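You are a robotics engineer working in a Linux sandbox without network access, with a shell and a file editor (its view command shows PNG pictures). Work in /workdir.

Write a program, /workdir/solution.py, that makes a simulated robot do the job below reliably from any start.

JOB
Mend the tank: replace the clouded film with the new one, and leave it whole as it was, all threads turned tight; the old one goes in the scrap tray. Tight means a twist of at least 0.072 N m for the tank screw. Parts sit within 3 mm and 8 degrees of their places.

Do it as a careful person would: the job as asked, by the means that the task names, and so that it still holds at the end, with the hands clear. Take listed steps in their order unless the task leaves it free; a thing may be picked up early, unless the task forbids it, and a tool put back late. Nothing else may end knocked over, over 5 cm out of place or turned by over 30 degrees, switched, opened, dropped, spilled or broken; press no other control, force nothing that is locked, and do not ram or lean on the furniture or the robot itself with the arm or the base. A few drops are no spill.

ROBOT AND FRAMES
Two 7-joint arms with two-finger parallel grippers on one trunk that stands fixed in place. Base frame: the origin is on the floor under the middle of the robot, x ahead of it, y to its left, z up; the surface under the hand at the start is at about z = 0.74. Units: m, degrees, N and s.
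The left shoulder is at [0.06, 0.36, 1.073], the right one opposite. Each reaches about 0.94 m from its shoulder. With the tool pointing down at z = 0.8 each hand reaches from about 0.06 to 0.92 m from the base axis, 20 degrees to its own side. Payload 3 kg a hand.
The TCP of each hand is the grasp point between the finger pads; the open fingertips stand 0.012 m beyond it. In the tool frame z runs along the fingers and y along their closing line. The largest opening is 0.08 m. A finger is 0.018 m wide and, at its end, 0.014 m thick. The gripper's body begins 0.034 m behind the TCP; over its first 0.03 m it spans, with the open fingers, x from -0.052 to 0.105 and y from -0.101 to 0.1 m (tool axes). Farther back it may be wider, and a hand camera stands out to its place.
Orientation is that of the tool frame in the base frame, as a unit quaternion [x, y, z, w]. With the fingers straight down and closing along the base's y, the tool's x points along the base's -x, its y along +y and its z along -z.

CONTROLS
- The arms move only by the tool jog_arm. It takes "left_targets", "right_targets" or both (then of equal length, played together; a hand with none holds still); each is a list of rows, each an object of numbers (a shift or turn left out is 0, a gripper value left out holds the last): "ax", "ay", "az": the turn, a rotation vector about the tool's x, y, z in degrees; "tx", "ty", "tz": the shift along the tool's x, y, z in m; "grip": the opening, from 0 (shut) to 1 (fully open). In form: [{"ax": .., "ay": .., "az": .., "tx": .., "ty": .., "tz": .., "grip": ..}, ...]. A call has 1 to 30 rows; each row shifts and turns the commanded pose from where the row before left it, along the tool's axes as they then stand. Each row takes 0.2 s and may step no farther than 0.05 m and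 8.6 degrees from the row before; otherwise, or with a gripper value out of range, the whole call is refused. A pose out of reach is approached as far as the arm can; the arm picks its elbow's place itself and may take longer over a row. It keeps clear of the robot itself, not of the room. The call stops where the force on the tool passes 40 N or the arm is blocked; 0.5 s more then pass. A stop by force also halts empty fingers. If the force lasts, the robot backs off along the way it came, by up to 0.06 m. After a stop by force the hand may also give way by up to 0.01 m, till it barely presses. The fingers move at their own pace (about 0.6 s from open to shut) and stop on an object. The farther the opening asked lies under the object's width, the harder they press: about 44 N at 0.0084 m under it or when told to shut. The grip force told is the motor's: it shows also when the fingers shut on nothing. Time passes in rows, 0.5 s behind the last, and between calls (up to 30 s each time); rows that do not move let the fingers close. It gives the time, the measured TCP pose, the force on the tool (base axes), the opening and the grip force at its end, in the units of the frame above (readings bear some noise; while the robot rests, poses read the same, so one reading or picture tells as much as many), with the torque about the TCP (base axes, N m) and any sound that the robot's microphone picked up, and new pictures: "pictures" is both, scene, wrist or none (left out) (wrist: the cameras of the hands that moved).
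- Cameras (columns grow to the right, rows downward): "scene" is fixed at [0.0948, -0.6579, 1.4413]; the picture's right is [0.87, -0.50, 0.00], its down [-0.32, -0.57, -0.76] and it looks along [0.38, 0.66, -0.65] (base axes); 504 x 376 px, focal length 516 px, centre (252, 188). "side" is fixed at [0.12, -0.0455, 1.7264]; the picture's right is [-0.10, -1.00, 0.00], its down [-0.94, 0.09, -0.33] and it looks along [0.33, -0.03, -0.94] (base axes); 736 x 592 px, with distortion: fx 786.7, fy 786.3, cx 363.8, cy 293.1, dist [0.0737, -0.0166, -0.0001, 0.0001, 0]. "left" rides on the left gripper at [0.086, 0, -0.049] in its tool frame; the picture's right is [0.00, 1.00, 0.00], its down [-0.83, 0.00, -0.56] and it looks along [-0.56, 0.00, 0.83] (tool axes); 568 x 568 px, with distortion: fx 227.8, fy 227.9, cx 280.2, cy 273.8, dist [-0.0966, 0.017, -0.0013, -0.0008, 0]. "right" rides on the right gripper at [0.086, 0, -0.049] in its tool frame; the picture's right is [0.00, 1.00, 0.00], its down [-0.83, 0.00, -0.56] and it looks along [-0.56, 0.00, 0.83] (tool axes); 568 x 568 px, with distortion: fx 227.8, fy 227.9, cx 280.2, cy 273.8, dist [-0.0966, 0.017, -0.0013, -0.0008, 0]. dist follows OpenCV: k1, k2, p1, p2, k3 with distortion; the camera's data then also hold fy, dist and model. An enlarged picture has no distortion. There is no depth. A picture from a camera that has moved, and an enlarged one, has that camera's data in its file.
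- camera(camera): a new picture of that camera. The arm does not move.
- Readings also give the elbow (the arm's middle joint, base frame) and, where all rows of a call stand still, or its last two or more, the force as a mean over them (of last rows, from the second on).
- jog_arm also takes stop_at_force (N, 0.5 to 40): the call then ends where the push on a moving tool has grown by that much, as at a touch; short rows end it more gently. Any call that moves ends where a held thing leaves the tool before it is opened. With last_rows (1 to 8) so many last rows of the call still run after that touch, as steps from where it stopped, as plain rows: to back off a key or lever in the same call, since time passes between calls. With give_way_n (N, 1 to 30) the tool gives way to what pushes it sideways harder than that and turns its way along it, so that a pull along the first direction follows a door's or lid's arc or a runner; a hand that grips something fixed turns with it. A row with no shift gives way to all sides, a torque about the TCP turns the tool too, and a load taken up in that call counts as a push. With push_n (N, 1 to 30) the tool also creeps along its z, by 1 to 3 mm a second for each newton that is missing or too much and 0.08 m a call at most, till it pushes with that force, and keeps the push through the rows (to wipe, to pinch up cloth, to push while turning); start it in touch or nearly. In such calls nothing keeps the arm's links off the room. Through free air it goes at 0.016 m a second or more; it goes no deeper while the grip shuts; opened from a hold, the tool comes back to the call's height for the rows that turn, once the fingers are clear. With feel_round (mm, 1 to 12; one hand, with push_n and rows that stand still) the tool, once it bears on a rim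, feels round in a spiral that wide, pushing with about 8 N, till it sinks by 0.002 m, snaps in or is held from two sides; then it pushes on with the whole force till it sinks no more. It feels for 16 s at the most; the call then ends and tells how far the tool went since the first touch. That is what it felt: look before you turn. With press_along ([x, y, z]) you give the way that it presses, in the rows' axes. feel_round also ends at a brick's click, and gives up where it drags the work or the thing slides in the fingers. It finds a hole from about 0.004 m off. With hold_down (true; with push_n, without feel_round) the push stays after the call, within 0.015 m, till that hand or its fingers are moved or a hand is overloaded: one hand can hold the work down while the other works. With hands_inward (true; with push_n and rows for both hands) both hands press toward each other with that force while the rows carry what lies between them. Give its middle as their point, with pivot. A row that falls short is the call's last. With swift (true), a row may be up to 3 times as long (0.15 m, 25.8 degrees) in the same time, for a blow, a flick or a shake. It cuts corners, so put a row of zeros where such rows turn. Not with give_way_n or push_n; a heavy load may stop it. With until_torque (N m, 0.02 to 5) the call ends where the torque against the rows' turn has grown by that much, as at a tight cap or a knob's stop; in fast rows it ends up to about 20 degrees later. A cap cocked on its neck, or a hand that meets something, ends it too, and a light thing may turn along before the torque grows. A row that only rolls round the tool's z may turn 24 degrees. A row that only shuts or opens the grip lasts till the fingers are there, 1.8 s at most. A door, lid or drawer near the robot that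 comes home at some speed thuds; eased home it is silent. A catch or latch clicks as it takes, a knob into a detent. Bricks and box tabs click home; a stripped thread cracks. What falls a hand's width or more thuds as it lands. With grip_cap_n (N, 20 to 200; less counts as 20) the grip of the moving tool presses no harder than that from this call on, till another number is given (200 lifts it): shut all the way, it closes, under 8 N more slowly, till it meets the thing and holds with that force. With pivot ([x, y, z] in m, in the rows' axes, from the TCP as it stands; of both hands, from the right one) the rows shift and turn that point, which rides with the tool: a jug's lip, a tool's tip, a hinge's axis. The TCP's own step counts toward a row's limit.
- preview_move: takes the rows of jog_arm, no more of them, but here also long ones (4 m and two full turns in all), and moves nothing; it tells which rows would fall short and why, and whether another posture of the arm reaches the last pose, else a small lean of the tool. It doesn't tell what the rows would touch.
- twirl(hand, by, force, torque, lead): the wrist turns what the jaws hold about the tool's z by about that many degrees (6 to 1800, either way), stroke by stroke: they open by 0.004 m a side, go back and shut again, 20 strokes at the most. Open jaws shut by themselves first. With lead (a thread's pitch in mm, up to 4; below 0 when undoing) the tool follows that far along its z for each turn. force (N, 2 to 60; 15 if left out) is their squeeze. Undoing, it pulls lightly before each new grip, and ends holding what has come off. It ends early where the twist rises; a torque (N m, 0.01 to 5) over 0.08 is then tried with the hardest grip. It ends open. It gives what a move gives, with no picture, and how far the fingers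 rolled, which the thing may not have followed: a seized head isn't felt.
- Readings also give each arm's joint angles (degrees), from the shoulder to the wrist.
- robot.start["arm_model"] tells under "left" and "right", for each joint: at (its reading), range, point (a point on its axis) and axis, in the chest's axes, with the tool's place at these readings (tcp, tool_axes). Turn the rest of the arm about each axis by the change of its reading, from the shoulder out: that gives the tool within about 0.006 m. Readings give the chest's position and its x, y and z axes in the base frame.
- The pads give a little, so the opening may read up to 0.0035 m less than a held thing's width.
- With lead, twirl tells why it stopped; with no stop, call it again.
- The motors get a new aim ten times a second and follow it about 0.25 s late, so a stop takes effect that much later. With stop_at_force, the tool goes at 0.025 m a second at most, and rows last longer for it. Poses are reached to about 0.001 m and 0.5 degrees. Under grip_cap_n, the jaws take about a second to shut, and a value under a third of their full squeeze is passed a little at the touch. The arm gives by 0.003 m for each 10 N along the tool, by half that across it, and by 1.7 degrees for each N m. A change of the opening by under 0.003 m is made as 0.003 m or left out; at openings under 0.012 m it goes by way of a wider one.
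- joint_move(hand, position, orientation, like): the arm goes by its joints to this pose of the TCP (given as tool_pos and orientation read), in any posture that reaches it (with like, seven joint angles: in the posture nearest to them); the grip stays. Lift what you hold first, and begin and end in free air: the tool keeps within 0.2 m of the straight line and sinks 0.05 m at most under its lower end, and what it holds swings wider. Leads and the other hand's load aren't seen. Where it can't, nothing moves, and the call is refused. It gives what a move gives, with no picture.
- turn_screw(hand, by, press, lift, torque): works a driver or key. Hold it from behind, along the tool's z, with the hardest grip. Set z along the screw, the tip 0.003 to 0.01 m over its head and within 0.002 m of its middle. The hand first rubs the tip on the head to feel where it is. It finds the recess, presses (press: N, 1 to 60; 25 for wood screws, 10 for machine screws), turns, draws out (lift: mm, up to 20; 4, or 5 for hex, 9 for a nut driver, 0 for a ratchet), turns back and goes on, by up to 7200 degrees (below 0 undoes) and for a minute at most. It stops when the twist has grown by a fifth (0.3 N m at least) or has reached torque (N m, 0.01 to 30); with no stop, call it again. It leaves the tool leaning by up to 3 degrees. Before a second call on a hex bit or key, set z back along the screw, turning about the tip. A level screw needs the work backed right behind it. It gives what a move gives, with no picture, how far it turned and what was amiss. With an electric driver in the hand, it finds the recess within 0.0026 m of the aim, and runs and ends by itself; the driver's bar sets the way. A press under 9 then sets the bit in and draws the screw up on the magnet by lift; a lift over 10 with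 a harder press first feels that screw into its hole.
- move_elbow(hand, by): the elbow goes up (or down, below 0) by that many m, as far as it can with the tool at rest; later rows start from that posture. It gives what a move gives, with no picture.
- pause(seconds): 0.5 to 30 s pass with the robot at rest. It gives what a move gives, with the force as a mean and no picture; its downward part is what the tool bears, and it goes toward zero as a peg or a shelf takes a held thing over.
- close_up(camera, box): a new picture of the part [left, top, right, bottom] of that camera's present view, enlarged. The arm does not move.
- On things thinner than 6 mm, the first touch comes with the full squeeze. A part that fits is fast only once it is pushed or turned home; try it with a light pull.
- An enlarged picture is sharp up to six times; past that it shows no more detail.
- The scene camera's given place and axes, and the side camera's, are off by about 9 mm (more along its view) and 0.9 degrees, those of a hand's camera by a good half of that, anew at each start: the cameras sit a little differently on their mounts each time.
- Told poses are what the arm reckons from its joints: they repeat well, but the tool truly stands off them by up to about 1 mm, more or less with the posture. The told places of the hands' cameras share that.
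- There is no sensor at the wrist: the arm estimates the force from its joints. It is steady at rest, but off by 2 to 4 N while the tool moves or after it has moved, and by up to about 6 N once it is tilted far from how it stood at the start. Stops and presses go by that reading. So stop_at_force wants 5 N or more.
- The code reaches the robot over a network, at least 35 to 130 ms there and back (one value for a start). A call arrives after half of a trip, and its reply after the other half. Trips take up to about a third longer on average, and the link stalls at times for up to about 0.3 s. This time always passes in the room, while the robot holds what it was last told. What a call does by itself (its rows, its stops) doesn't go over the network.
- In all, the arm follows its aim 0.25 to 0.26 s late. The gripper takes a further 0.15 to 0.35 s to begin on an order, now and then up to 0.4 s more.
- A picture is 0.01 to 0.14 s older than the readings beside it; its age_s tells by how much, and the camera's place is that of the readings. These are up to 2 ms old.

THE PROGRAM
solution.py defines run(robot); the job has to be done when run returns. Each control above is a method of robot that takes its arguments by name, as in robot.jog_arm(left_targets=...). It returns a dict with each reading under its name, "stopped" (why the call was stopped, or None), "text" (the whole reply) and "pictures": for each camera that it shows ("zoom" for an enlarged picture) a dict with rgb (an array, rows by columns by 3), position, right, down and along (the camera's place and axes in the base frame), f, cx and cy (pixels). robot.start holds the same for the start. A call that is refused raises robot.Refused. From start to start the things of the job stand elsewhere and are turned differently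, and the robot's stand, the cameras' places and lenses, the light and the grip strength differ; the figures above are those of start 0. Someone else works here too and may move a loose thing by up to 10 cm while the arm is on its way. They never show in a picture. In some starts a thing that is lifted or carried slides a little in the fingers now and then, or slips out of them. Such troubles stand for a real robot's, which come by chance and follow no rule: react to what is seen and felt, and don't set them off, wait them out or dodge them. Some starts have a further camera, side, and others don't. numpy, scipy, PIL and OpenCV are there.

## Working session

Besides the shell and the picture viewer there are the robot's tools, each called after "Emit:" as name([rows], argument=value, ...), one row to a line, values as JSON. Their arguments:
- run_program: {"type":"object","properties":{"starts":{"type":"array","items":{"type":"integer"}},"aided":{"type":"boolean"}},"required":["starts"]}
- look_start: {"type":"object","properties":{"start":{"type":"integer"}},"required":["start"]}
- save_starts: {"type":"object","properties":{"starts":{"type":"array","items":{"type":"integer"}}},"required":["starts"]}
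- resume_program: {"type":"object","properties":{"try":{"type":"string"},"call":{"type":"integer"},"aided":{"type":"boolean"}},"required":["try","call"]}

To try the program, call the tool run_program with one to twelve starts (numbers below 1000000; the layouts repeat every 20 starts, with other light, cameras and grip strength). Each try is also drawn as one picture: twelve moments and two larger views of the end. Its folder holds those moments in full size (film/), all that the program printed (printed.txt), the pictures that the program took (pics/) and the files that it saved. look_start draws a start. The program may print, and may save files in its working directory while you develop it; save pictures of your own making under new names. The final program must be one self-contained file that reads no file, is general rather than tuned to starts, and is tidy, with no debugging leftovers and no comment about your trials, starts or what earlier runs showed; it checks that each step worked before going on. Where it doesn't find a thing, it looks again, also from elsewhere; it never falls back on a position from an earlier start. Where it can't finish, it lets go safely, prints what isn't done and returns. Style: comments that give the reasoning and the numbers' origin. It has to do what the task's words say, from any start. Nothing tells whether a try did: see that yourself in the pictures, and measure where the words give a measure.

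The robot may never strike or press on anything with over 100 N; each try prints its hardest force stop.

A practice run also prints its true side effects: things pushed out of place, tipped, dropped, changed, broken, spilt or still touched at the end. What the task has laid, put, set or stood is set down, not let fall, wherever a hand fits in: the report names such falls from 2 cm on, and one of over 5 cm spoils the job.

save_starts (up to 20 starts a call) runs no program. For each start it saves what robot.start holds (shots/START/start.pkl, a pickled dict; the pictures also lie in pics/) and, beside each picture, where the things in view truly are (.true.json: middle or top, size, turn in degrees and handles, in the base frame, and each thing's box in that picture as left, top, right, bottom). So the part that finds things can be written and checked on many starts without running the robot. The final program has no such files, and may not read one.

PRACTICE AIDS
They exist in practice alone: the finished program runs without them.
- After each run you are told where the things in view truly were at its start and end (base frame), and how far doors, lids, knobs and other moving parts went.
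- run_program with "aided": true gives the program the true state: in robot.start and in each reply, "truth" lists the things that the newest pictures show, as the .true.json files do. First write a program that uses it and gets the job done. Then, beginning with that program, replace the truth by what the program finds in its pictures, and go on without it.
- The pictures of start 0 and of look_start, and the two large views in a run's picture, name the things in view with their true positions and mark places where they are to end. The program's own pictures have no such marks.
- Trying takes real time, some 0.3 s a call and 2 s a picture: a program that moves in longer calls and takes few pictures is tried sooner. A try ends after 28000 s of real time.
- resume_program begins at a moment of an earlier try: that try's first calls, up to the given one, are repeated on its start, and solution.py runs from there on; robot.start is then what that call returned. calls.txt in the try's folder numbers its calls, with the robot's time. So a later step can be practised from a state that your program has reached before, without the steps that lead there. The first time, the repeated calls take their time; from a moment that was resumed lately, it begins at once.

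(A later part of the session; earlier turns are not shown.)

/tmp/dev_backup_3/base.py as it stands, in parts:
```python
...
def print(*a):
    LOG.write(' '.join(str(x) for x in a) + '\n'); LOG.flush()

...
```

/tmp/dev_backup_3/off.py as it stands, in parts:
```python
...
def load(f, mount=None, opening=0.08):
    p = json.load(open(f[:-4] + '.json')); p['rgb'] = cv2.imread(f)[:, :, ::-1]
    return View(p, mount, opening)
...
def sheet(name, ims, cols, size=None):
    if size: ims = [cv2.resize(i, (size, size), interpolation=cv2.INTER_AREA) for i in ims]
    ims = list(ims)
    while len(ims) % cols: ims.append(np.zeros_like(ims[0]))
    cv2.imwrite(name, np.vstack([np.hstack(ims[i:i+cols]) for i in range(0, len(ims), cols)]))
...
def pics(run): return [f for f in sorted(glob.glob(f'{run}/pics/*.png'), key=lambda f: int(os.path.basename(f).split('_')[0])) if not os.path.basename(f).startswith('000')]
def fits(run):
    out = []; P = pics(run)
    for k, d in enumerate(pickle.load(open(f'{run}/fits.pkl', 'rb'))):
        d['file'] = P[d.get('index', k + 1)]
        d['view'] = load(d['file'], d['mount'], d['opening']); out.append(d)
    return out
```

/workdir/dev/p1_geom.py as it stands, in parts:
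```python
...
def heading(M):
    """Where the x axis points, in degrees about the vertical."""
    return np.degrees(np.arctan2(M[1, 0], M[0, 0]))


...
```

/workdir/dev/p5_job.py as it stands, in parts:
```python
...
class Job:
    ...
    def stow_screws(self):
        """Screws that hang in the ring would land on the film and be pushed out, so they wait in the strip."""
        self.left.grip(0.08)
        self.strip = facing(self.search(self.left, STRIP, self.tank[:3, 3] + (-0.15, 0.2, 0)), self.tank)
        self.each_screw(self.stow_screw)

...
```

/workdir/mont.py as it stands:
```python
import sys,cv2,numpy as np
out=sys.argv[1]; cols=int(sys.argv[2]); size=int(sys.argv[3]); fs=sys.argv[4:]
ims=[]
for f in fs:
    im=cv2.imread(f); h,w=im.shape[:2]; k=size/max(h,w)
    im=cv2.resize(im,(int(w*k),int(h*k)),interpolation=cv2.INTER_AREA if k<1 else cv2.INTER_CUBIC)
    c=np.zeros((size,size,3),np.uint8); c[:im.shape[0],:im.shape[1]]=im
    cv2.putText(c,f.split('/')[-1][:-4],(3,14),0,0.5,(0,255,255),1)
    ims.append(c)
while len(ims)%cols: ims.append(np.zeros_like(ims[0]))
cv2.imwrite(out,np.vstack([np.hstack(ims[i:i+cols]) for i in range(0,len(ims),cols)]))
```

```bash
cd /workdir; for s in 20 22 23 31; do echo "== $s"; grep -E "STEP|TAP|STOWED|PRINT|TORQUE|stopped" runs/025_start$s/log.txt | sed -E "s/ +/ /g; s/\[ /[/g; s/ \]/]/g; s/'//g" | cut -c1-250 | awk '/TAP/{printf "%s/%s:%s ", $4,$6,$8; next} {print}' | head -50; done
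```

```text
== 20
[0 0] STEP find the tank
[42 66] STEP undo the screws
[114 355] STEP take the clamp ring off
[135 376] STEP put the clouded film in the tray
[169 419] STEP fit the new film
[199 461] STEP take the screws out of the ring
0/3.0:0.90 0/9.0:0.80 [228 500] STOWED 0 4.70
0/3.0:-0.00 0/9.0:0.30 [253 529] STOWED 1 4.70
0/3.0:0.26 0/9.0:0.56 [277 555] STOWED 2 4.86
0/3.0:0.48 0/9.0:0.88 [301 581] STOWED 3 4.98
[303 582] STEP put the clamp ring back
[329 610] STEP put the screws back
0/3.0:2.65 1/3.0:2.95 2/3.0:0.25 [351 636] l 5 at [484.7 -22.4 801.2] yaw -80 err [-0.14 -0.48 1.25 -0.28 0.38 -0.18] F [0.9 2.6 1.1] M [-0.22 -0.11 0.04] open 7.7/45 J7 -14.2 {stopped: stopped in row 5 (left hand): the force on the tool passed its limit at 40 N (the readings are fr
[351 636] PRINT a screw slipped; trying again
[352 637] l 14 {stop_at_force: 7} at [484.5 -22.4 799.2] yaw -80 err [-0.2 0. 38.2 -0. 0. -0.] F [0.4 1.5 1.6] M [-0.33 0.04 -0.09] open 7.7/45 J7 -14.2 {stopped: "stopped in row 3 (left hand): the force on the tool changed by as much as was asked; t
[364 649] PRINT the fingers missed a screw; trying again
[376 662] PRINT the fingers missed a screw; trying again
[388 676] PRINT the fingers missed a screw; trying again
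[400 690] PRINT the fingers missed a screw; trying again
[412 704] PRINT the fingers missed a screw; trying again
0/3.0:2.74 1/3.0:0.44 0/11.5:3.14 1/11.5:3.54 2/11.5:3.34 3/11.5:1.14 0/3.0:1.12 0/11.5:1.42 1/11.5:1.02 0/3.0:4.02 1/3.0:4.12 2/3.0:4.02 3/3.0:1.12 0/11.5:0.72 [500 811] PRINT Stopped: the fingers missed a screw. Not done: put the screws back, drive the screws in, tighten the screws.
== 22
[0 0] STEP find the tank
[42 71] STEP undo the screws
[116 372] STEP take the clamp ring off
[131 390] l 11 {stop_at_force: 8} at [337. 105. 764.6] yaw -89 err [-0.01 -0.5 1.49 -0.14 0.04 0.54] F [0.4 -1. -1.9] M [0.25 0.01 -0.22] open 17.6/24 J7 -63.7 {stopped: "stopped in row 11 (left hand): the force on the tool changed by as much as was 
[137 394] STEP put the clouded film in the tray
[172 441] STEP fit the new film
[205 481] STEP take the screws out of the ring
0/3.0:0.37 0/9.0:-0.03 [234 521] STOWED 0 3.77
0/3.0:0.92 0/9.0:0.72 [259 551] STOWED 1 4.12
0/3.0:0.84 0/9.0:1.04 [285 580] STOWED 2 3.84
0/3.0:0.63 0/9.0:0.13 [310 610] STOWED 3 4.53
[312 611] STEP put the clamp ring back
[323 626] l 11 {stop_at_force: 15} at [336.9 104.8 790.9] yaw -90 err [0.22 0.02 -16.81 -0.24 -0.24 -0.01] F [0.7 0.4 1.] M [0.03 -0.11 -0.11] open 0.0/19 J7 -91.2 {stopped: stopped in row 7 (left hand): the held thing left the tool; the commanded po
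[323 626] PRINT the clamp ring slipped or was held back; looking again
[351 656] STEP put the screws back
0/3.0:0.34 0/11.5:3.74 1/11.5:3.54 2/11.5:0.14 0/3.0:0.99 0/11.5:1.09 0/3.0:0.61 0/11.5:0.61 0/3.0:0.74 [441 772] l 5 at [481.4 75.2 802.3] yaw -80 err [0.63 0.03 2.44 0.19 -0.31 0.14] F [0.7 -1.6 0.8] M [0.25 0.13 -0.18] open 8.0/24 J7 -81.7 {stopped: stopped in row 5 (left hand): the force on the tool passed its limit at 40 N (the readings are from a
[441 772] PRINT a screw slipped; trying again
[442 773] l 14 {stop_at_force: 7} at [481.3 75.4 800.2] yaw -80 err [-0.1 0.2 39.2 -0. -0. 0.] F [1.1 -0.8 0.5] M [0.1 0.15 -0.24] open 8.3/23 J7 -82.0 {stopped: "stopped in row 2 (left hand): the force on the tool changed by as much as was asked; th
[454 786] PRINT the fingers missed a screw; trying again
[466 801] PRINT the fingers missed a screw; trying again
[478 816] PRINT the fingers missed a screw; trying again
[490 831] PRINT the fingers missed a screw; trying again
[502 845] PRINT the fingers missed a screw; trying again
[504 848] PRINT Stopped: the fingers missed a screw. Not done: put the screws back, drive the screws in, tighten the screws.
== 23
[0 0] STEP find the tank
[43 69] STEP undo the screws
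[115 355] STEP take the clamp ring off
[136 378] STEP put the clouded film in the tray
[170 424] STEP fit the new film
[200 463] STEP take the screws out of the ring
0/3.0:3.74 1/3.0:3.44 2/3.0:0.34 0/9.0:0.14 [232 508] STOWED 0 5.04
0/3.0:2.94 1/3.0:2.84 2/3.0:2.74 3/3.0:0.74 0/9.0:0.54 [262 544] STOWED 1 4.74
0/3.0:0.67 0/9.0:0.27 [286 571] STOWED 2 5.27
0/3.0:0.34 0/9.0:6.14 1/9.0:5.44 2/9.0:4.94 3/9.0:4.24 4/9.0:3.84 5/9.0:2.84 6/9.0:2.64 7/9.0:2.14 8/9.0:1.84 9/9.0:1.84 10/9.0:1.44 11/9.0:1.54 12/9.0:1.44 13/9.0:1.04 [337 631] STOWED 3 2.74
[339 632] STEP put the clamp ring back
[363 659] STEP put the screws back
0/3.0:0.61 0/11.5:1.61 1/11.5:1.21 2/11.5:1.81 3/11.5:1.21 4/11.5:1.01 0/3.0:0.81 0/11.5:0.41 0/3.0:0.92 0/11.5:0.92 0/3.0:-0.01 0/11.5:1.99 1/11.5:1.89 2/11.5:1.89 3/11.5:1.99 4/11.5:1.79 5/11.5:1.79 6/11.5:1.49 7/11.5:1.89 8/11.5:1.39 9/11.5:1.49 10/11.5:1.69 11/11.5:1.69 12/11.5:1.29 13/11.5:1.29 14/11.5:1.29 15/11.5:1.39 16/11.5:1.39 17/11.5:1.39 18/11.5:1.19 [499 824] STEP drive the screws in
[508 834] PRINT a screw is missing; trying again
[519 846] PRINT a screw is missing; trying again
[530 857] PRINT a screw is missing; trying again
[541 868] PRINT a screw is missing; trying again
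[552 880] PRINT a screw is missing; trying again
[563 891] PRINT a screw is missing; trying again
[599 1009] PRINT the fingers lost the screw; trying again
[600 1010] l 13 {stop_at_force: 7} at [481.3 -124.2 803.5] yaw -179 err [0.92 -0.08 42.5 0.11 0. 0.01] F [3.1 -1.3 0.9] M [0.06 0.17 -0.19] open 2.9/27 J7 -97.0 {stopped: "stopped in row 3 (left hand): the force on the tool changed by as much as was 
[608 1027] PRINT the fingers lost the screw; trying again
[609 1028] l 13 {stop_at_force: 7} at [478.9 -125.3 806.3] yaw -178 err [-0.57 -0.8 45.3 -0.22 -0.46 0.35] F [1.5 -1.7 4.1] M [-0.07 0.12 -0.11] open 2.4/28 J7 -96.3 {stopped: "stopped in row 3 (left hand): the force on the tool changed by as much as
[618 1045] l 20 at [479.4 -124.9 805.9] yaw -118 err [-0.42 -1.52 6.5 -0.36 -0.24 60.76] F [1.1 0.2 1.2] M [-0.15 0.14 -0.23] open 0.0/20 J7 -39.9 {stopped: stopped in row 18 (left hand): the held thing left the tool; the commanded pose is now the me
[618 1045] PRINT the fingers lost the screw; trying again
[626 1060] PRINT the fingers lost the screw; trying again
[627 1061] l 13 {stop_at_force: 7} at [480.1 -124.7 803.1] yaw -179 err [0.07 -0.56 42.1 -0.23 0.11 -0.1] F [2. 1.5 1.9] M [-0.19 0.28 -0.27] open 2.9/27 J7 -97.5 {stopped: "stopped in row 2 (left hand): the force on the tool changed by as much as wa
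[635 1077] PRINT the fingers lost the screw; trying again
[636 1078] l 13 {stop_at_force: 7} at [480. -124.8 803.4] yaw -179 err [0.29 -0.66 42.4 0.23 -0.11 0.13] F [1.5 1.4 0.2] M [-0.13 0.13 -0.1] open 2.9/27 J7 -97.3 {stopped: "stopped in row 2 (left hand): the force on the tool changed by as much as was
[644 1094] PRINT the fingers lost the screw; trying again
[645 1095] l 13 {stop_at_force: 7} at [480.3 -125.1 803.2] yaw -179 err [0.86 -0.61 42.2 -0.23 -0.12 0.13] F [2.2 0.6 2.7] M [-0.03 0.27 -0.16] open 2.9/27 J7 -97.5 {stopped: "stopped in row 2 (left hand): the force on the tool changed by as much as 
[647 1097] PRINT Stopped: the fingers lost the screw. Not done: drive the screws in, tighten the screws.
== 31
[0 0] STEP find the tank
[43 70] STEP undo the screws
[117 366] STEP take the clamp ring off
[138 388] STEP put the clouded film in the tray
[171 432] STEP fit the new film
[201 473] STEP take the screws out of the ring
0/3.0:0.55 0/9.0:0.55 [230 515] STOWED 0 4.65
0/3.0:0.29 0/9.0:0.29 [254 543] STOWED 1 4.89
0/3.0:3.97 1/3.0:3.97 2/3.0:-0.03 0/9.0:0.87 [283 575] STOWED 2 5.07
0/3.0:-0.49 0/9.0:0.01 [308 602] STOWED 3 4.81
[310 603] STEP put the clamp ring back
[334 630] STEP put the screws back
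0/3.0:0.40 0/11.5:0.50 0/3.0:0.70 0/11.5:2.50 1/11.5:2.70 2/11.5:2.50 3/11.5:0.40 0/3.0:2.27 1/3.0:2.27 2/3.0:2.47 3/3.0:-0.13 0/11.5:0.87 0/3.0:0.74 0/11.5:0.74 [434 753] STEP drive the screws in
[490 955] STEP tighten the screws
[503 997] TORQUE 0 the twist at the wrist rose to the torque asked for 2.0 squeeze 35.9
[519 1049] TORQUE 1 the twist at the wrist rose to the torque asked for 33.0 squeeze 35.7
[536 1104] TORQUE 2 the twist at the wrist rose to the torque asked for 2.0 squeeze 36.0
[553 1160] TORQUE 3 the twist at the wrist rose to the torque asked for 1.0 squeeze 36.3
[557 1172] PRINT The tank is mended.
```

```bash
cd /workdir; ./L 025_start20 338 354 330; echo; ./L 025_start22 434 443 330; grep -n "^35[0-2]" runs/025_start20/calls.txt | cut -c1-600
```

```text
[338 620] l 4 {stop_at_force: 8} at [346.1 191.8 774.3] yaw -80 err [0.07 0.77 -0.07 -0.01 0.16 -0.18] F [-0.1 0.7 0.3] M [-0.21 0. 0.22] open 15.3/0 J7 -12.8 
[339 621] l 1 at [346.3 191.7 774.3] yaw -80 err [0.27 0.67 -0.07 -0.01 0.16 -0.18] F [0.1 0.8 0.6] M [-0.24 -0.07 0.26] open 7.6/45 J7 -12.7 
[340 623] l 7 at [346.2 191.5 801.9] yaw -80 err [0.17 0.47 0.53 -0.09 0.07 -0.1] F [-0.2 1. 0.4] M [-0.19 -0.14 0.02] open 7.6/44 J7 -27.9 
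[342 624] truth [(tanksc,[0.346,0.19,0.786],-147.0,4)]
[343 627] l 14 at [485.1 -24.1 816.8] yaw -80 err [0.05 -0.99 0.35 -0.01 0.16 -0.18] F [-0.3 0.2 1.] M [-0.26 -0.04 0.22] open 7.6/44 J7 -14.8 
[345 628] truth [(tanksc,[0.485,-0.025,0.801],-147.0,4)]
[346 630] l 4 at [485.4 -24.2 811.1] yaw -80 err [0.35 -1.09 2.65 -0.01 0.16 -0.18] F [-1.4 1.4 5.5] M [-0.06 -0.09 0.13] open 7.6/45 J7 -14.4 
[346 630] TAP 0 depth 3.0 short 2.65
[347 631] l 2 at [485. -23.5 813.4] yaw -80 err [-0.05 -0.39 0.3 -0.01 0.16 -0.18] F [-0.5 0.5 0.4] M [-0.03 -0.08 0.02] open 7.6/44 J7 -14.6 
[348 632] l 3 at [485.9 -25. 811.4] yaw -80 err [0.64 -0.71 2.95 -0.01 0.16 -0.18] F [-0.3 3.1 4.6] M [-0.27 0.1 -0.02] open 7.6/45 J7 -14.4 
[348 632] TAP 1 depth 3.0 short 2.95
[349 633] l 2 at [485.4 -24.1 813.9] yaw -80 err [0.14 0.19 0.5 -0.01 0.16 -0.1] F [-0.8 0.9 0.2] M [-0.14 -0.29 0.05] open 7.6/45 J7 -14.6 
[350 634] l 3 at [485.3 -22. 808.7] yaw -80 err [0.46 -0.08 0.25 -0.01 0.16 -0.18] F [-0.2 0.9 1.4] M [0.13 -0.15 0.24] open 7.6/45 J7 -14.4 
[350 634] TAP 2 depth 3.0 short 0.25
[351 636] l 5 at [484.7 -22.4 801.2] yaw -80 err [-0.14 -0.48 1.25 -0.28 0.38 -0.18] F [0.9 2.6 1.1] M [-0.22 -0.11 0.04] open 7.7/45 J7 -14.2 {stopped: stopped in row 5 (left hand): the force on the tool passed its limit at 40 N (the readings are from after the stop); the commanded pose is now the measured one, stops so far: 1,
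[351 636] PRINT a screw slipped; trying again
[352 637] l 14 {stop_at_force: 7} at [484.5 -22.4 799.2] yaw -80 err [-0.2 0. 38.2 -0. 0. -0.] F [0.4 1.5 1.6] M [-0.33 0.04 -0.09] open 7.7/45 J7 -14.2 {stopped: "stopped in row 3 (left hand): the force on the tool changed by as much as was asked; the commanded pose now lies on the rows line, as far along as the tool got", stop
[353 638] l 1 at [484.5 -22.4 799.2] yaw -80 err [0. 0. 0. 0. 0. 0.] F [-0.2 0.6 1.] M [-0.3 0.04 -0.03] open 14.7/0 J7 -14.2 {stops so far: 1, the hardest at 40 N}
[354 639] l 1 at [484.5 -21.9 838.5] yaw -80 err [0. 0.5 -0.7 -0. 0. -0.] F [0.2 0.8 -0.6] M [-0.14 -0.16 0.16] open 14.7/0 J7 -16.9 {stops so far: 1, the hardest at 40 N}

[434 763] l 7 at [343.8 289.5 801.9] yaw -80 err [0.51 0.06 0.09 0.01 -0.16 -0.02] F [0. -0.9 -0.1] M [0.12 -0.06 -0.1] open 8.1/25 J7 -105.1 
[436 764] truth [(tanksc,[0.345,0.289,0.786],8.0,3)]
[437 768] l 14 at [480.5 74.2 817.] yaw -80 err [-0.27 -0.97 0.64 0.01 -0.16 0.14] F [1.4 -2.3 0.9] M [0.42 0.16 -0.04] open 8.1/24 J7 -80.3 
[439 769] truth [(tanksc,[0.482,0.074,0.801],8.0,3)]
[440 770] l 4 at [481.1 75. 809.1] yaw -80 err [0.33 -0.17 0.74 0.09 -0.07 0.14] F [1.1 -1. -0.1] M [0.23 0.16 0.14] open 8.1/24 J7 -81.1 
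[440 770] TAP 0 depth 3.0 short 0.74
[441 772] l 5 at [481.4 75.2 802.3] yaw -80 err [0.63 0.03 2.44 0.19 -0.31 0.14] F [0.7 -1.6 0.8] M [0.25 0.13 -0.18] open 8.0/24 J7 -81.7 {stopped: stopped in row 5 (left hand): the force on the tool passed its limit at 40 N (the readings are from after the stop); the commanded pose is now the measured one, stops so far: 1, the
[441 772] PRINT a screw slipped; trying again
[442 773] l 14 {stop_at_force: 7} at [481.3 75.4 800.2] yaw -80 err [-0.1 0.2 39.2 -0. -0. 0.] F [1.1 -0.8 0.5] M [0.1 0.15 -0.24] open 8.3/23 J7 -82.0 {stopped: "stopped in row 2 (left hand): the force on the tool changed by as much as was asked; the commanded pose now lies on the rows line, as far along as the tool got", stops
[443 775] l 1 at [481.3 75.6 800.4] yaw -80 err [0. 0.2 0.2 0. 0. 0.] F [1.4 -0.7 0.2] M [0.11 0.15 -0.21] open 15.3/0 J7 -82.0 {stops so far: 1, the hardest at 40 N}
350:350 633.9 s jog_arm
351:351 635.7 s jog_arm
352:352 636.8 s jog_arm
```

```bash
cd /workdir; ls runs/025_start23/pics | grep png | tr '\n' ' '; echo; ./L 025_start23 296 338 200 | grep -v "^\[[0-9]* [0-9]*\] fit"
```

```text
000_left.png 000_right.png 000_scene.png 000_side.png 005_left.png 010_right.png 014_zoom.png 018_zoom.png 022_zoom.png 026_zoom.png 029_zoom.png 034_left.png 038_zoom.png 043_zoom.png 047_zoom.png 051_zoom.png 054_zoom.png 058_zoom.png 086_left.png 110_zoom.png 132_zoom.png 155_zoom.png 161_zoom.png 164_zoom.png 168_zoom.png 172_zoom.png 178_right.png 180_zoom.png 184_right.png 190_right.png 194_right.png 198_right.png 202_right.png 205_right.png 207_zoom.png 212_left.png 214_zoom.png 218_zoom.png 222_zoom.png 229_zoom.png 232_zoom.png 236_zoom.png 240_zoom.png 244_left.png 246_zoom.png 250_zoom.png 253_zoom.png 260_zoom.png 263_zoom.png 276_zoom.png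 279_zoom.png 282_left.png 289_zoom.png 293_zoom.png 307_zoom.png 310_zoom.png 313_zoom.png 321_zoom.png 324_zoom.png 332_zoom.png 335_zoom.png 338_zoom.png 346_zoom.png 349_zoom.png 385_zoom.png 388_left.png 392_zoom.png 398_zoom.png 402_zoom.png 406_zoom.png 410_zoom.png 413_zoom.png 416_zoom.png 423_zoom.png 426_zoom.png 448_left.png 451_zoom.png 458_zoom.png 461_zoom.png 471_zoom.png 474_zoom.png 481_zoom.png 484_zoom.png 493_zoom.png 497_zoom.png 504_zoom.png 507_zoom.png 553_zoom.png 564_zoom.png 576_zoom.png 587_zoom.png 598_zoom.png 609_zoom.png 621_left.png 636_zoom.png 651_zoom.png 660_zoom.png 670_zoom.png 679_zoom.png 688_zoom.png 697_zoom.png 
[296 581] l 1 at [335.6 -144.9 785.8] yaw -80 err [-0.82 0.54 0.08 0.07 0.09 -0.02] F [0.8 -1.9 -1.5] M [0.12 0.07 0.1] open 15.0/0 J7 5.1 
[297 582] l 4 {stop_at_force: 8} at [336.5 -145.5 773.9] yaw -80 err [0.08 -0.06 0.18 0.07 0.09 -0.02] F [0.7 -0.1 0.6] M [-0.03 0.19 -0.15] open 15.0/0 J7 5.7 
[298 584] l 1 at [336.4 -145.6 774.] yaw -80 err [-0.02 -0.16 0.28 0.12 -0.4 -0.02] F [1.4 0.2 -0.1] M [-0.05 0.2 -0.16] open 7.8/27 J7 6.3 
[299 586] l 7 at [336.1 -145.7 801.3] yaw -80 err [-0.32 -0.26 0.58 0.12 -0.4 -0.02] F [1.8 0.2 -0.3] M [-0.02 0.05 -0.1] open 7.8/27 J7 4.6 
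[301 587] truth [(tanksc,[0.337,-0.145,0.786],-136.0,5)]
[302 590] l 11 at [342.6 90.9 792.7] yaw -80 err [-0.29 -0.2 1.24 0.12 -0.4 -0.02] F [1.5 -0.8 -1.] M [-0.05 0.26 -0.19] open 7.8/27 J7 -8.3 
[304 591] truth [(tanksc,[0.343,0.091,0.777],-136.0,5)]
[305 592] l 4 at [342.8 90.8 783.8] yaw -80 err [-0.09 -0.3 0.34 0.28 -0.38 -0.02] F [1.8 -1.2 0.6] M [-0.11 0.3 0.01] open 7.8/27 J7 -5.8 
[305 592] TAP 0 depth 3.0 short 0.34
[306 594] l 4 at [343.1 89.3 783.6] yaw -80 err [0.21 -1.8 6.14 0.13 -0.56 -0.02] F [0. -1.7 18.2] M [-0.14 0.33 0.] open 8.0/27 J7 -5.3 
[306 594] TAP 0 depth 9.0 short 6.14
[307 595] l 3 at [342.4 91. 786.4] yaw -80 err [-0.49 -0.1 0.8 0.12 -0.4 -0.02] F [2.6 -1.5 0.6] M [-0.19 0.43 -0.07] open 8.0/26 J7 -6.5 
[308 597] l 5 at [343.9 88.7 782.9] yaw -80 err [0.92 -1.9 5.44 -0.02 -0.73 -0.02] F [2.5 -2.3 14.6] M [-0.11 0.24 -0.14] open 8.1/27 J7 -4.9 
[308 597] TAP 1 depth 9.0 short 5.44
[309 598] l 2 at [342.6 91. 785.1] yaw -80 err [-0.38 0.4 0.2 0.28 -0.38 -0.02] F [0.5 0.2 0.8] M [-0.16 0.17 -0.1] open 8.1/26 J7 -6.2 
[310 599] l 4 at [343.3 89.7 782.4] yaw -80 err [0.5 -1.89 4.94 0.06 -0.65 -0.02] F [1.3 -2.2 13.3] M [0.12 0.29 -0.07] open 8.1/27 J7 -5.0 
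[310 599] TAP 2 depth 9.0 short 4.94
[311 600] l 2 at [342.3 91.6 784.7] yaw -80 err [-0.5 0.01 0.3 0.28 -0.38 -0.02] F [-0.5 -0.9 -0.1] M [0.13 0.09 -0.24] open 8.1/27 J7 -6.1 
[312 602] l 4 at [342.6 88.9 781.7] yaw -80 err [0.2 -2.11 4.24 0.04 -0.48 -0.02] F [0.7 -3.8 11.] M [0.25 0.35 -0.16] open 8.1/27 J7 -4.8 
[312 602] TAP 3 depth 9.0 short 4.24
[313 603] l 2 at [341.8 91. 784.4] yaw -80 err [-0.6 -0.01 0.7 0.28 -0.38 -0.02] F [1.6 -1.2 -0.6] M [0.07 0.24 -0.1] open 8.1/27 J7 -5.9 
[314 604] l 4 at [343.2 89.9 781.3] yaw -80 err [-0.18 -1.28 3.84 0.04 -0.48 -0.02] F [0.5 -2.8 7.6] M [0.13 0.16 -0.14] open 8.1/26 J7 -4.9 
[314 604] TAP 4 depth 9.0 short 3.84
[315 605] l 2 at [342.9 91.1 783.8] yaw -80 err [-0.48 -0.08 0.5 0.12 -0.4 -0.02] F [1.7 -1.2 0.8] M [0.01 0.26 -0.2] open 8.1/27 J7 -5.9 
[316 606] l 4 at [342.4 89.2 780.3] yaw -80 err [-0.09 -1.32 2.84 0.04 -0.48 -0.02] F [-1.4 -2.7 7.2] M [0.06 0.1 -0.16] open 8.1/27 J7 -4.6 
[316 606] TAP 5 depth 9.0 short 2.84
[317 608] l 2 at [342. 90.1 782.7] yaw -80 err [-0.49 -0.42 0.4 0.28 -0.38 -0.02] F [1.7 -1.6 0.8] M [0.05 0.28 -0.17] open 8.1/27 J7 -5.5 
[318 609] l 3 at [343.5 90.3 780.1] yaw -80 err [0.03 -0.39 2.64 0.2 -0.47 -0.02] F [-0.6 -2.3 7.9] M [-0.02 0.32 -0.09] open 8.1/27 J7 -4.8 
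[318 609] TAP 6 depth 9.0 short 2.64
[319 610] l 2 at [343.7 90.3 782.6] yaw -80 err [0.23 -0.39 0.5 0.28 -0.38 -0.02] F [0.7 -0.9 -0.2] M [-0.05 0.27 -0.22] open 8.1/27 J7 -5.7 
[320 611] l 3 at [342.2 91.3 779.6] yaw -80 err [-0.11 -0.2 2.14 0.19 -0.31 0.14] F [0.8 -2.3 4.5] M [-0.02 0.43 -0.1] open 8.0/27 J7 -4.6 
[320 611] TAP 7 depth 9.0 short 2.14
[321 612] l 2 at [342.5 91.2 782.4] yaw -80 err [0.19 -0.3 0.8 0.28 -0.38 -0.02] F [0.8 -0.6 -0.8] M [-0.14 0.3 -0.17] open 8.0/27 J7 -5.6 
[322 613] l 3 at [343.5 91.7 779.3] yaw -80 err [0.2 0.02 1.84 0.19 -0.31 -0.02] F [2.8 -0.7 2.9] M [-0.15 0.38 -0.02] open 8.0/27 J7 -4.8 
[322 613] TAP 8 depth 9.0 short 1.84
[323 614] l 1 at [343. 91.6 781.4] yaw -80 err [-0.3 -0.08 0.1 0.28 -0.38 -0.02] F [1.4 1.5 0.3] M [-0.27 0.33 -0.23] open 8.0/27 J7 -5.6 
[324 615] l 3 at [343. 90.4 779.3] yaw -80 err [-0.06 0.29 1.84 0.28 -0.38 -0.02] F [0.4 0.4 3.] M [-0.08 0.34 -0.24] open 8.0/27 J7 -4.6 
[324 615] TAP 9 depth 9.0 short 1.84
[325 616] l 1 at [342.8 90.1 781.6] yaw -80 err [-0.26 -0.01 0.3 0.19 -0.31 -0.02] F [1.4 -0.7 1.4] M [0.01 0.33 -0.24] open 8.0/27 J7 -5.4 
[326 617] l 3 at [342.5 92. 778.9] yaw -80 err [-0.22 -0.08 1.44 0.28 -0.38 -0.02] F [0.9 -0.7 4.3] M [0.04 0.42 -0.2] open 8.0/27 J7 -4.6 
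[326 617] TAP 10 depth 9.0 short 1.44
[327 618] l 1 at [342.5 92.1 781.6] yaw -80 err [-0.22 0.02 0.7 0.19 -0.31 -0.02] F [1.6 -1.5 -0.2] M [0.12 0.41 -0.25] open 8.0/28 J7 -5.4 
[328 619] l 3 at [342.4 90.3 779.] yaw -80 err [-0.17 0.28 1.54 0.19 -0.31 -0.02] F [1.4 -1.1 -0.6] M [0.04 0.32 -0.12] open 8.0/28 J7 -4.6 
[328 619] TAP 11 depth 9.0 short 1.54
[329 620] l 1 at [342.6 90.3 782.] yaw -80 err [0.03 0.28 1. 0.28 -0.38 -0.02] F [0.8 -0.7 -0.1] M [0.02 0.21 -0.14] open 8.0/26 J7 -5.5 
[330 622] l 3 at [343.6 89.7 778.9] yaw -80 err [0.04 -0.5 1.44 0.19 -0.31 -0.02] F [0.9 2.3 3.1] M [-0.29 0.12 -0.21] open 8.0/27 J7 -4.5 
[330 622] TAP 12 depth 9.0 short 1.44
[331 622] l 1 at [342.8 90.4 780.8] yaw -80 err [-0.76 0.2 -0.1 0.28 -0.38 -0.02] F [2. 0.7 0.3] M [-0.15 0.28 -0.09] open 8.0/28 J7 -5.3 
[332 624] l 3 at [341.8 91.8 778.5] yaw -80 err [-0.42 -0.19 1.04 0.28 -0.38 -0.02] F [-0.2 0.8 0.3] M [-0.07 0.02 -0.06] open 8.0/27 J7 -4.5 
[332 624] TAP 13 depth 9.0 short 1.04
[333 625] l 1 at [341.8 91.8 778.5] yaw -80 err [-0.42 -0.19 1.04 0.19 -0.31 -0.02] F [-0.2 0.8 -0.7] M [-0.09 0.02 -0.06] open 15.0/0 J7 -4.5 
[334 626] l 1 at [341.5 91.9 797.9] yaw -80 err [-0.72 -0.09 0.44 0.19 -0.31 -0.02] F [0.7 -0.2 -0.7] M [-0.04 0.17 -0.26] open 15.0/0 J7 -10.2 
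[335 628] l 7 at [342.8 91.5 781.3] yaw -80 err [-0.09 0.4 0.34 0.07 0.09 -0.02] F [0.7 0.6 -1.5] M [-0.22 0.29 -0.22] open 0.0/21 J7 -6.6 
[336 629] l 1 at [342.7 91.2 780.2] yaw -80 err [-0.19 0.1 1.24 0.16 0.01 -0.02] F [1.9 1. 0.8] M [-0.24 0.33 -0.16] open 0.0/21 J7 -6.2 
[337 631] l 2 at [342.7 91.5 789.6] yaw -80 err [-0.19 0.4 0.14 0.07 0.09 -0.02] F [-1.1 0.4 -0.6] M [-0.12 0.21 -0.2] open 15.0/0 J7 -9.0 
[337 631] STOWED 3 2.74
```

```bash
cd /workdir; ./L 025_start23 363 400 170 | grep -v " l [0-9]* at .*open 1[45]"; python - <<'E'
exec(open('dev/off.py').read())
for s in (20,22,23,31):
    print(s)
    for d in pickle.load(open(f'runs/025_start{s}/fits.pkl','rb')):
        if d['model']=='screw_strip': print('  ', d['call'], d['found'][:3,3]*1000, '%.2f %.2f'%(heading(d['found']), d['share']))
E
python mont.py v/a.png 4 380 runs/025_start23/pics/{310,313,321,324,346,349,385,416,423,426,504,507}_zoom.png
```

```text
[363 659] truth [(bluecl,[0.53,-0.075,0.782],-90.0,0)]
[363 659] fit clamp_ring share 1.00 pose [528.74 -75.11 786.08] head 89.24 tilt 0.06 moved [-0.23 0.36 0.16 -0.04 0.04 -0.16] paint v 98 pic 95 blue 0.50
[363 659] SITS [-0.23 0.36 0.16 -0.04 0.04 -0.16]
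[363 659] STEP put the screws back
[364 661] l 4 at [482.5 -24.4 828.7] yaw -80 err [0.12 0.06 0.69 0.01 -0.16 0.14] F [-0.5 0.4 0.4] M [-0.12 0.13 -0.21] open 29.5/0 J7 -16.4 
[366 662] fit clamp_ring share 0.99 pose [528.53 -74.66 786.56] head 89.32 tilt 0.02 moved [0.45 0.21 0.49 0.05 -0.05 0.09] paint v 97 pic 98 blue 0.51
[367 664] l 9 at [343.5 193.1 804.4] yaw -80 err [0.1 0.02 0.9 0.24 0.1 -0.1] F [1.4 -1. 1.7] M [0.1 0.35 -0.04] open 29.5/0 J7 -29.3 
[369 666] fit screw_strip share 0.89 pose [343.36 139.99 759.23] head 89.69 tilt 0.08 moved [-2.1 -0.21 -2.26 -0. 0.1 -0.] paint v 123 pic 115 blue -0.65
[372 669] l 4 {stop_at_force: 8} at [343.9 190.9 774.4] yaw -80 err [0.26 -0.08 0.24 0.15 0.18 -0.1] F [-0.6 -0.7 0.2] M [0.03 0.18 -0.06] open 15.5/0 J7 -11.5 
[373 670] l 1 at [343.8 191. 774.4] yaw -80 err [0.16 0.02 0.24 0.15 0.18 -0.1] F [-0.6 -0.5 0.3] M [0.02 0.18 -0.06] open 7.8/27 J7 -11.5 
[374 672] l 7 at [343.8 191.5 801.4] yaw -80 err [0.16 0.52 0.24 0.24 0.1 -0.02] F [2.4 -0.5 -1.] M [-0.08 0.44 -0.13] open 7.8/27 J7 -26.9 
[376 673] truth [(tanksc,[0.344,0.192,0.785],-156.0,3)]
[377 677] l 14 at [481.8 -24. 817.8] yaw -80 err [-0.33 0.11 1.21 -0.01 0.16 -0.18] F [1.7 -0.9 -0.2] M [-0.07 0.34 0.02] open 7.8/27 J7 -13.7 
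[379 678] truth [(tanksc,[0.482,-0.023,0.801],-155.0,1)]
[380 680] l 4 at [481.5 -24. 809.2] yaw -80 err [-0.63 0.11 0.61 -0.01 0.16 -0.18] F [0.9 -1.3 -2.1] M [0. 0.23 0.] open 7.8/27 J7 -13.2 
[380 680] TAP 0 depth 3.0 short 0.61
[381 681] l 5 at [481.7 -23.9 801.7] yaw -80 err [-0.43 0.21 1.61 -0.01 0.16 -0.18] F [-0.4 -1. -1.1] M [-0.06 -0.02 -0.05] open 7.8/27 J7 -12.7 
[381 681] TAP 0 depth 11.5 short 1.61
[382 682] l 1 at [481.8 -23.6 804.5] yaw -80 err [-0.33 0.51 0.8 -0.01 0.16 -0.18] F [-0.3 0.4 -1.6] M [-0.16 0.06 -0.05] open 7.8/27 J7 -12.9 
[383 683] l 3 at [482.1 -24. 801.3] yaw -80 err [-0.11 0.6 1.21 -0.01 0.16 -0.18] F [0.9 0.3 -1.5] M [-0.25 0.14 -0.05] open 7.8/28 J7 -12.7 
[383 683] TAP 1 depth 11.5 short 1.21
[384 684] l 1 at [482.1 -23.9 804.6] yaw -80 err [-0.11 0.7 1.3 -0.01 0.16 -0.18] F [0.8 0.4 -0.6] M [-0.25 0.08 -0.09] open 7.8/27 J7 -12.9 
[385 685] l 3 at [481.8 -23.6 801.9] yaw -80 err [-0.24 0.02 1.81 -0.01 0.16 -0.18] F [0.9 -1.1 -0.5] M [-0.25 0.16 -0.06] open 7.8/27 J7 -12.8 
[385 685] TAP 2 depth 11.5 short 1.81
[386 686] l 1 at [481.4 -23. 805.] yaw -80 err [-0.64 0.62 1.1 -0.1 0.24 -0.18] F [1.7 0.2 -1.] M [-0.53 0.29 -0.14] open 7.8/27 J7 -13.0 
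[387 688] l 3 at [481.3 -23.5 801.3] yaw -80 err [-0.34 0.7 1.21 -0.01 0.16 -0.18] F [1.1 -0.2 0.1] M [-0.34 0.23 -0.07] open 7.8/27 J7 -12.7 
[387 688] TAP 3 depth 11.5 short 1.21
[388 688] l 1 at [480.9 -23.5 804.2] yaw -80 err [-0.74 0.7 0.9 -0.01 0.16 -0.18] F [1.4 1.1 0.7] M [-0.42 0.3 -0.12] open 7.8/27 J7 -12.9 
[389 690] l 3 at [482.1 -23.5 801.1] yaw -80 err [-0.52 0.52 1.01 -0.01 0.16 -0.18] F [0.5 -0.3 -0.1] M [-0.24 0.2 0.] open 7.8/27 J7 -12.8 
[389 690] TAP 4 depth 11.5 short 1.01
[392 694] l 7 at [481.5 -23.9 803.9] yaw -80 err [-0.63 0.21 0.41 -0.01 0.16 -0.18] F [0.4 -0.7 2.3] M [0. 0.06 0.] open 0.0/21 J7 -13.0 
[393 695] l 1 at [481.4 -24. 802.2] yaw -80 err [-0.73 0.11 0.71 -0.01 0.16 -0.18] F [0.9 0.1 0.7] M [-0.14 0.05 -0.09] open 0.0/21 J7 -12.9 
[394 696] l 1 at [481.5 -23.9 800.2] yaw -80 err [-0.63 0.21 0.71 -0.01 0.16 -0.18] F [0.1 -0.5 -0.5] M [-0.02 -0.05 -0.06] open 0.0/21 J7 -12.8 
[395 697] l 1 at [481.5 -24. 798.4] yaw -80 err [-0.63 0.11 0.91 -0.01 0.16 -0.18] F [0.8 -0.8 -0.3] M [0.12 0.04 -0.09] open 0.0/21 J7 -12.6 
[396 698] l 1 at [481.5 -24. 798.3] yaw -80 err [-0.63 0.11 2.81 -0.01 0.16 -0.18] F [-0.6 0.7 4.4] M [0.14 0. -0.09] open 0.0/21 J7 -12.5 
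[397 699] RISE 0 -3.80 (expected 3.40)
[400 702] truth [(film,[0.528,-0.074,0.783],90.0,0),(bluecl,[0.528,-0.074,0.782],-90.0,0),(tanksc,[0.5,-0.031,0.78],-93.0,81),(clouded,[0.498,-0.306,0.761],0.0,0),(resint
[400 702] fit clamp_ring share 1.00 pose [528.04 -73.22 785.74] head 89.62 tilt 0.30 moved [1.43 0.51 -0.82 -0.27 0.17 0.3] paint v 149 pic 128 blue 0.46
20
   205 [346.19 140.18 759.07] 89.78 1.00
   208 [345.77 140.03 759.54] 89.77 0.99
   233 [346.06 139.9  759.61] 89.71 0.97
   258 [346.17 139.92 759.36] 89.70 0.92
   282 [346.19 140.22 759.36] 89.73 0.88
   335 [345.82 140.03 759.39] 89.77 0.90
   360 [348.09 140.98 759.29] 89.64 0.89
   372 [348.06 141.23 759.54] 89.62 0.93
   384 [347.97 141.09 759.38] 89.63 0.94
   396 [347.93 141.03 759.3 ] 89.61 0.92
   408 [348.02 140.91 759.58] 89.61 0.93
   420 [348.14 141.09 759.56] 89.60 0.91
   452 [348.34 141.26 759.44] 89.60 0.88
   477 [350.03 141.86 759.41] 89.56 0.94
22
   211 [343.94 340.23 759.81] 90.14 0.99
   214 [343.75 340.65 760.45] 90.17 1.00
   239 [343.57 340.41 760.12] 90.15 0.95
   264 [343.6  340.29 760.12] 90.13 0.93
   290 [343.63 340.4  759.58] 90.15 0.88
   357 [343.82 340.14 760.42] 90.18 0.90
   384 [343.27 340.23 760.07] 90.20 0.89
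   407 [343.12 340.42 759.87] 90.17 0.93
   429 [343.15 340.47 759.67] 90.16 0.97
   450 [342.38 339.95 759.83] 90.11 1.00
   462 [342.42 340.14 759.6 ] 90.12 0.99
   474 [342.34 339.83 759.85] 90.10 1.00
   486 [342.32 339.82 759.67] 90.11 1.00
   498 [342.38 339.86 759.74] 90.10 0.99
23
   206 [344.27 139.84 758.81] 89.67 1.00
   209 [343.58 139.85 759.33] 89.70 0.99
   237 [343.87 140.06 759.27] 89.68 0.92
   267 [344.06 139.77 759.03] 89.69 0.90
   291 [343.16 142.1  761.48] 89.70 0.88
   369 [343.36 139.99 759.23] 89.69 0.89
   403 [343.57 140.31 759.18] 89.69 0.90
   425 [343.17 140.64 758.92] 89.74 0.91
   447 [343.25 140.49 759.04] 89.74 0.96
31
   207 [344.26 290.34 759.52] 89.92 1.00
   210 [343.64 290.57 759.74] 89.92 1.00
   235 [343.75 290.44 759.53] 89.95 0.96
   259 [343.95 290.6  759.21] 89.94 0.93
   288 [343.79 290.34 759.48] 89.95 0.86
   340 [343.74 290.41 759.55] 89.95 0.93
   362 [343.85 290.39 759.41] 89.94 0.93
   390 [343.63 290.27 759.33] 89.92 0.96
   418 [343.97 290.26 759.01] 89.93 0.88
```

View /workdir/v/a.png

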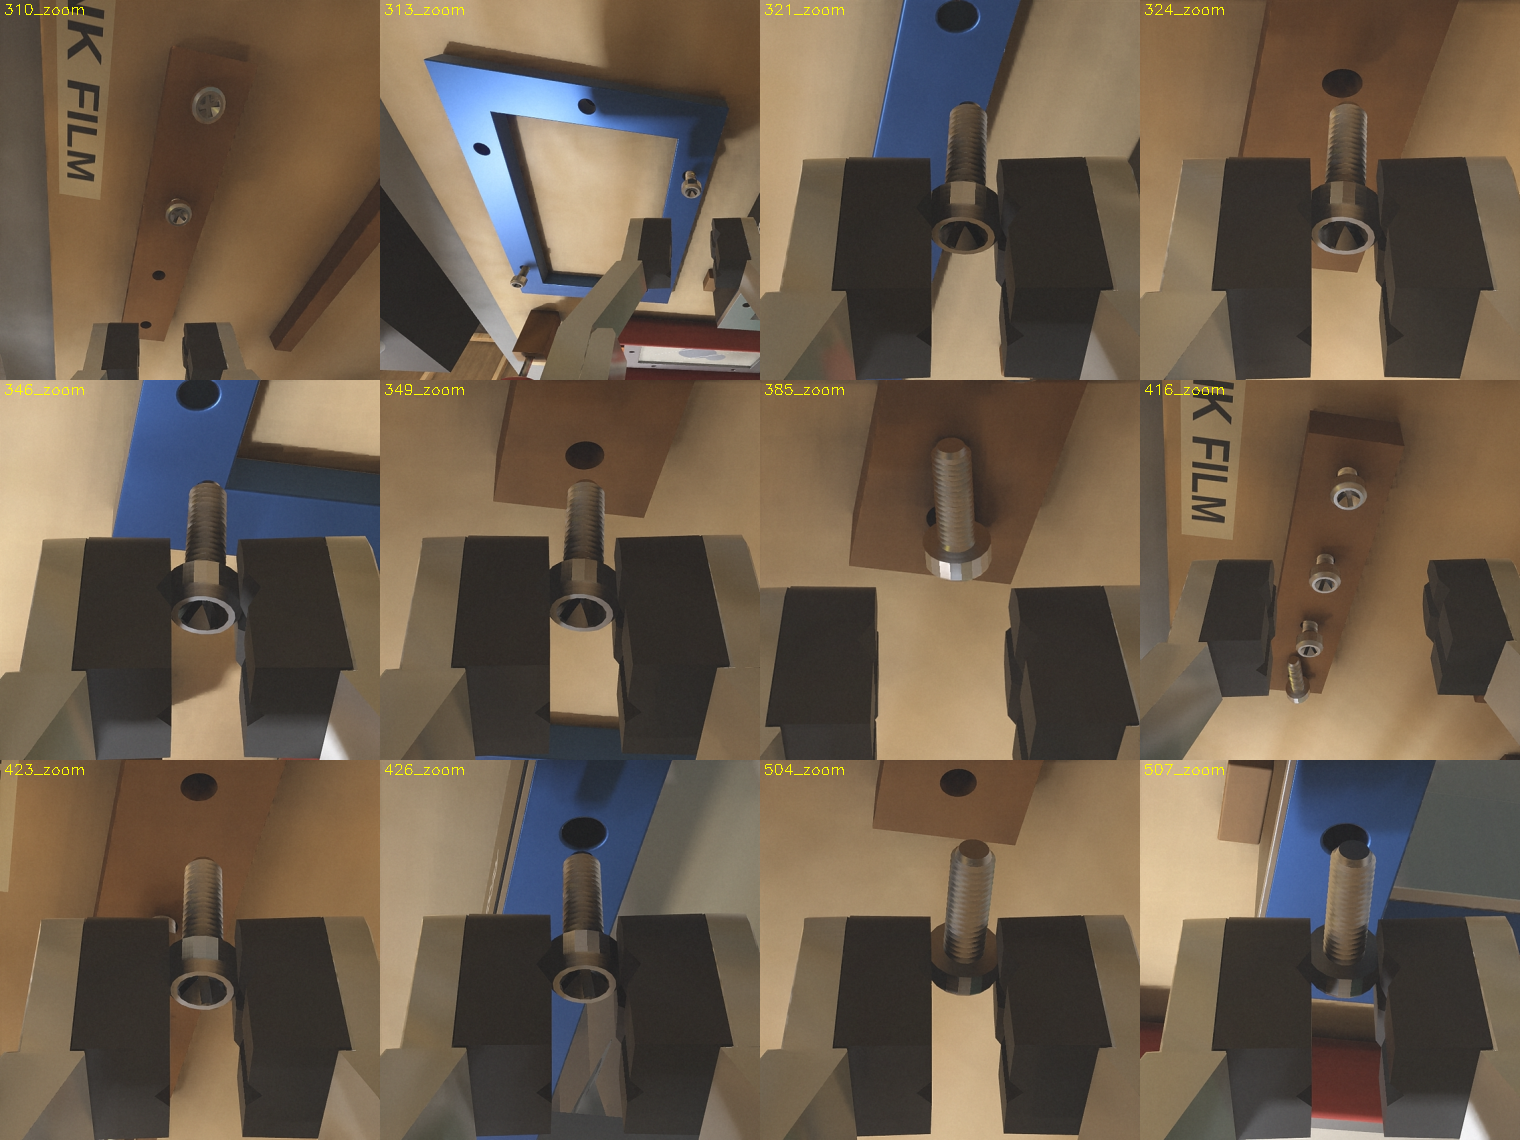

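```bash
cd /workdir; cat > dev/t10.py <<'E'
exec(open('/workdir/dev/off.py').read())
import re
def held_pics(run):
    """debug close-ups of held screws with the true lean"""
    st = pickle.load(open(run + '/stow_screws.pkl', 'rb')); mount = st['mounts'][0]
    calls = {}
    out = []
    P = pics(run)
    log = open(run + '/log.txt').read().splitlines()
    for f in P:
        p = json.load(open(f[:-4] + '.json'))
        if 'zoom' in f and p['f'] > 1000: out.append(f)
    return out, mount
if __name__ == '__main__':
    fs, mount = held_pics('runs/025_start31')
    print(fs); print(json.load(open(fs[0][:-4] + '.json')))
    ims = [cv2.imread(f) for f in fs[:2]]
    print(ims[0].shape)
    sheet('v/a.png', [cv2.resize(i[100:450, 130:440], None, fx=2.5, fy=2.5, interpolation=cv2.INTER_CUBIC) for i in ims], 2)
E
python dev/t10.py; head -c 600 runs/025_start31/calls.txt
```

```text
['runs/025_start31/pics/261_zoom.png', 'runs/025_start31/pics/264_zoom.png', 'runs/025_start31/pics/274_zoom.png', 'runs/025_start31/pics/287_zoom.png', 'runs/025_start31/pics/291_zoom.png', 'runs/025_start31/pics/299_zoom.png', 'runs/025_start31/pics/312_zoom.png', 'runs/025_start31/pics/315_zoom.png', 'runs/025_start31/pics/329_zoom.png', 'runs/025_start31/pics/343_zoom.png', 'runs/025_start31/pics/347_zoom.png', 'runs/025_start31/pics/355_zoom.png', 'runs/025_start31/pics/393_zoom.png', 'runs/025_start31/pics/396_zoom.png', 'runs/025_start31/pics/416_zoom.png', 'runs/025_start31/pics/419_zoom.png', 'runs/025_start31/pics/445_zoom.png', 'runs/025_start31/pics/448_zoom.png', 'runs/025_start31/pics/474_zoom.png', 'runs/025_start31/pics/477_zoom.png']
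{'position': [0.32, 0.1896, 0.8508], 'right': [0.9846, 0.1744, 0.0052], 'down': [0.1411, -0.8135, 0.5642], 'along': [0.1026, -0.5549, -0.8257], 'f': 1181.0, 'cx': 259.9, 'cy': -141.1, 'age_s': 0.036}
(568, 568, 3)
1 2.6 s jog_arm
2 4.0 s jog_arm
3 5.1 s pause
4 5.1 s camera
5 7.6 s jog_arm
6 11.5 s jog_arm
7 13.1 s jog_arm
8 14.2 s pause
9 14.2 s camera
10 18.0 s jog_arm
11 19.1 s pause
12 19.2 s close_up
13 22.5 s jog_arm
14 23.6 s pause
15 23.7 s close_up
16 26.8 s jog_arm
17 27.9 s pause
18 28.0 s close_up
19 32.5 s jog_arm
20 33.5 s pause
21 33.6 s close_up
22 36.7 s jog_arm
23 37.8 s pause
24 37.9 s close_up
25 42.1 s jog_arm
26 45.4 s jog_arm
27 46.5 s pause
28 46.5 s camera
29 50.3 s jog_arm
30 51.4 s pause
31 51.4 s close_up
32 55.0 s jog_arm
33 56.0 s pause
34 56.1 s close_up
35 59.3 s jog_arm
```

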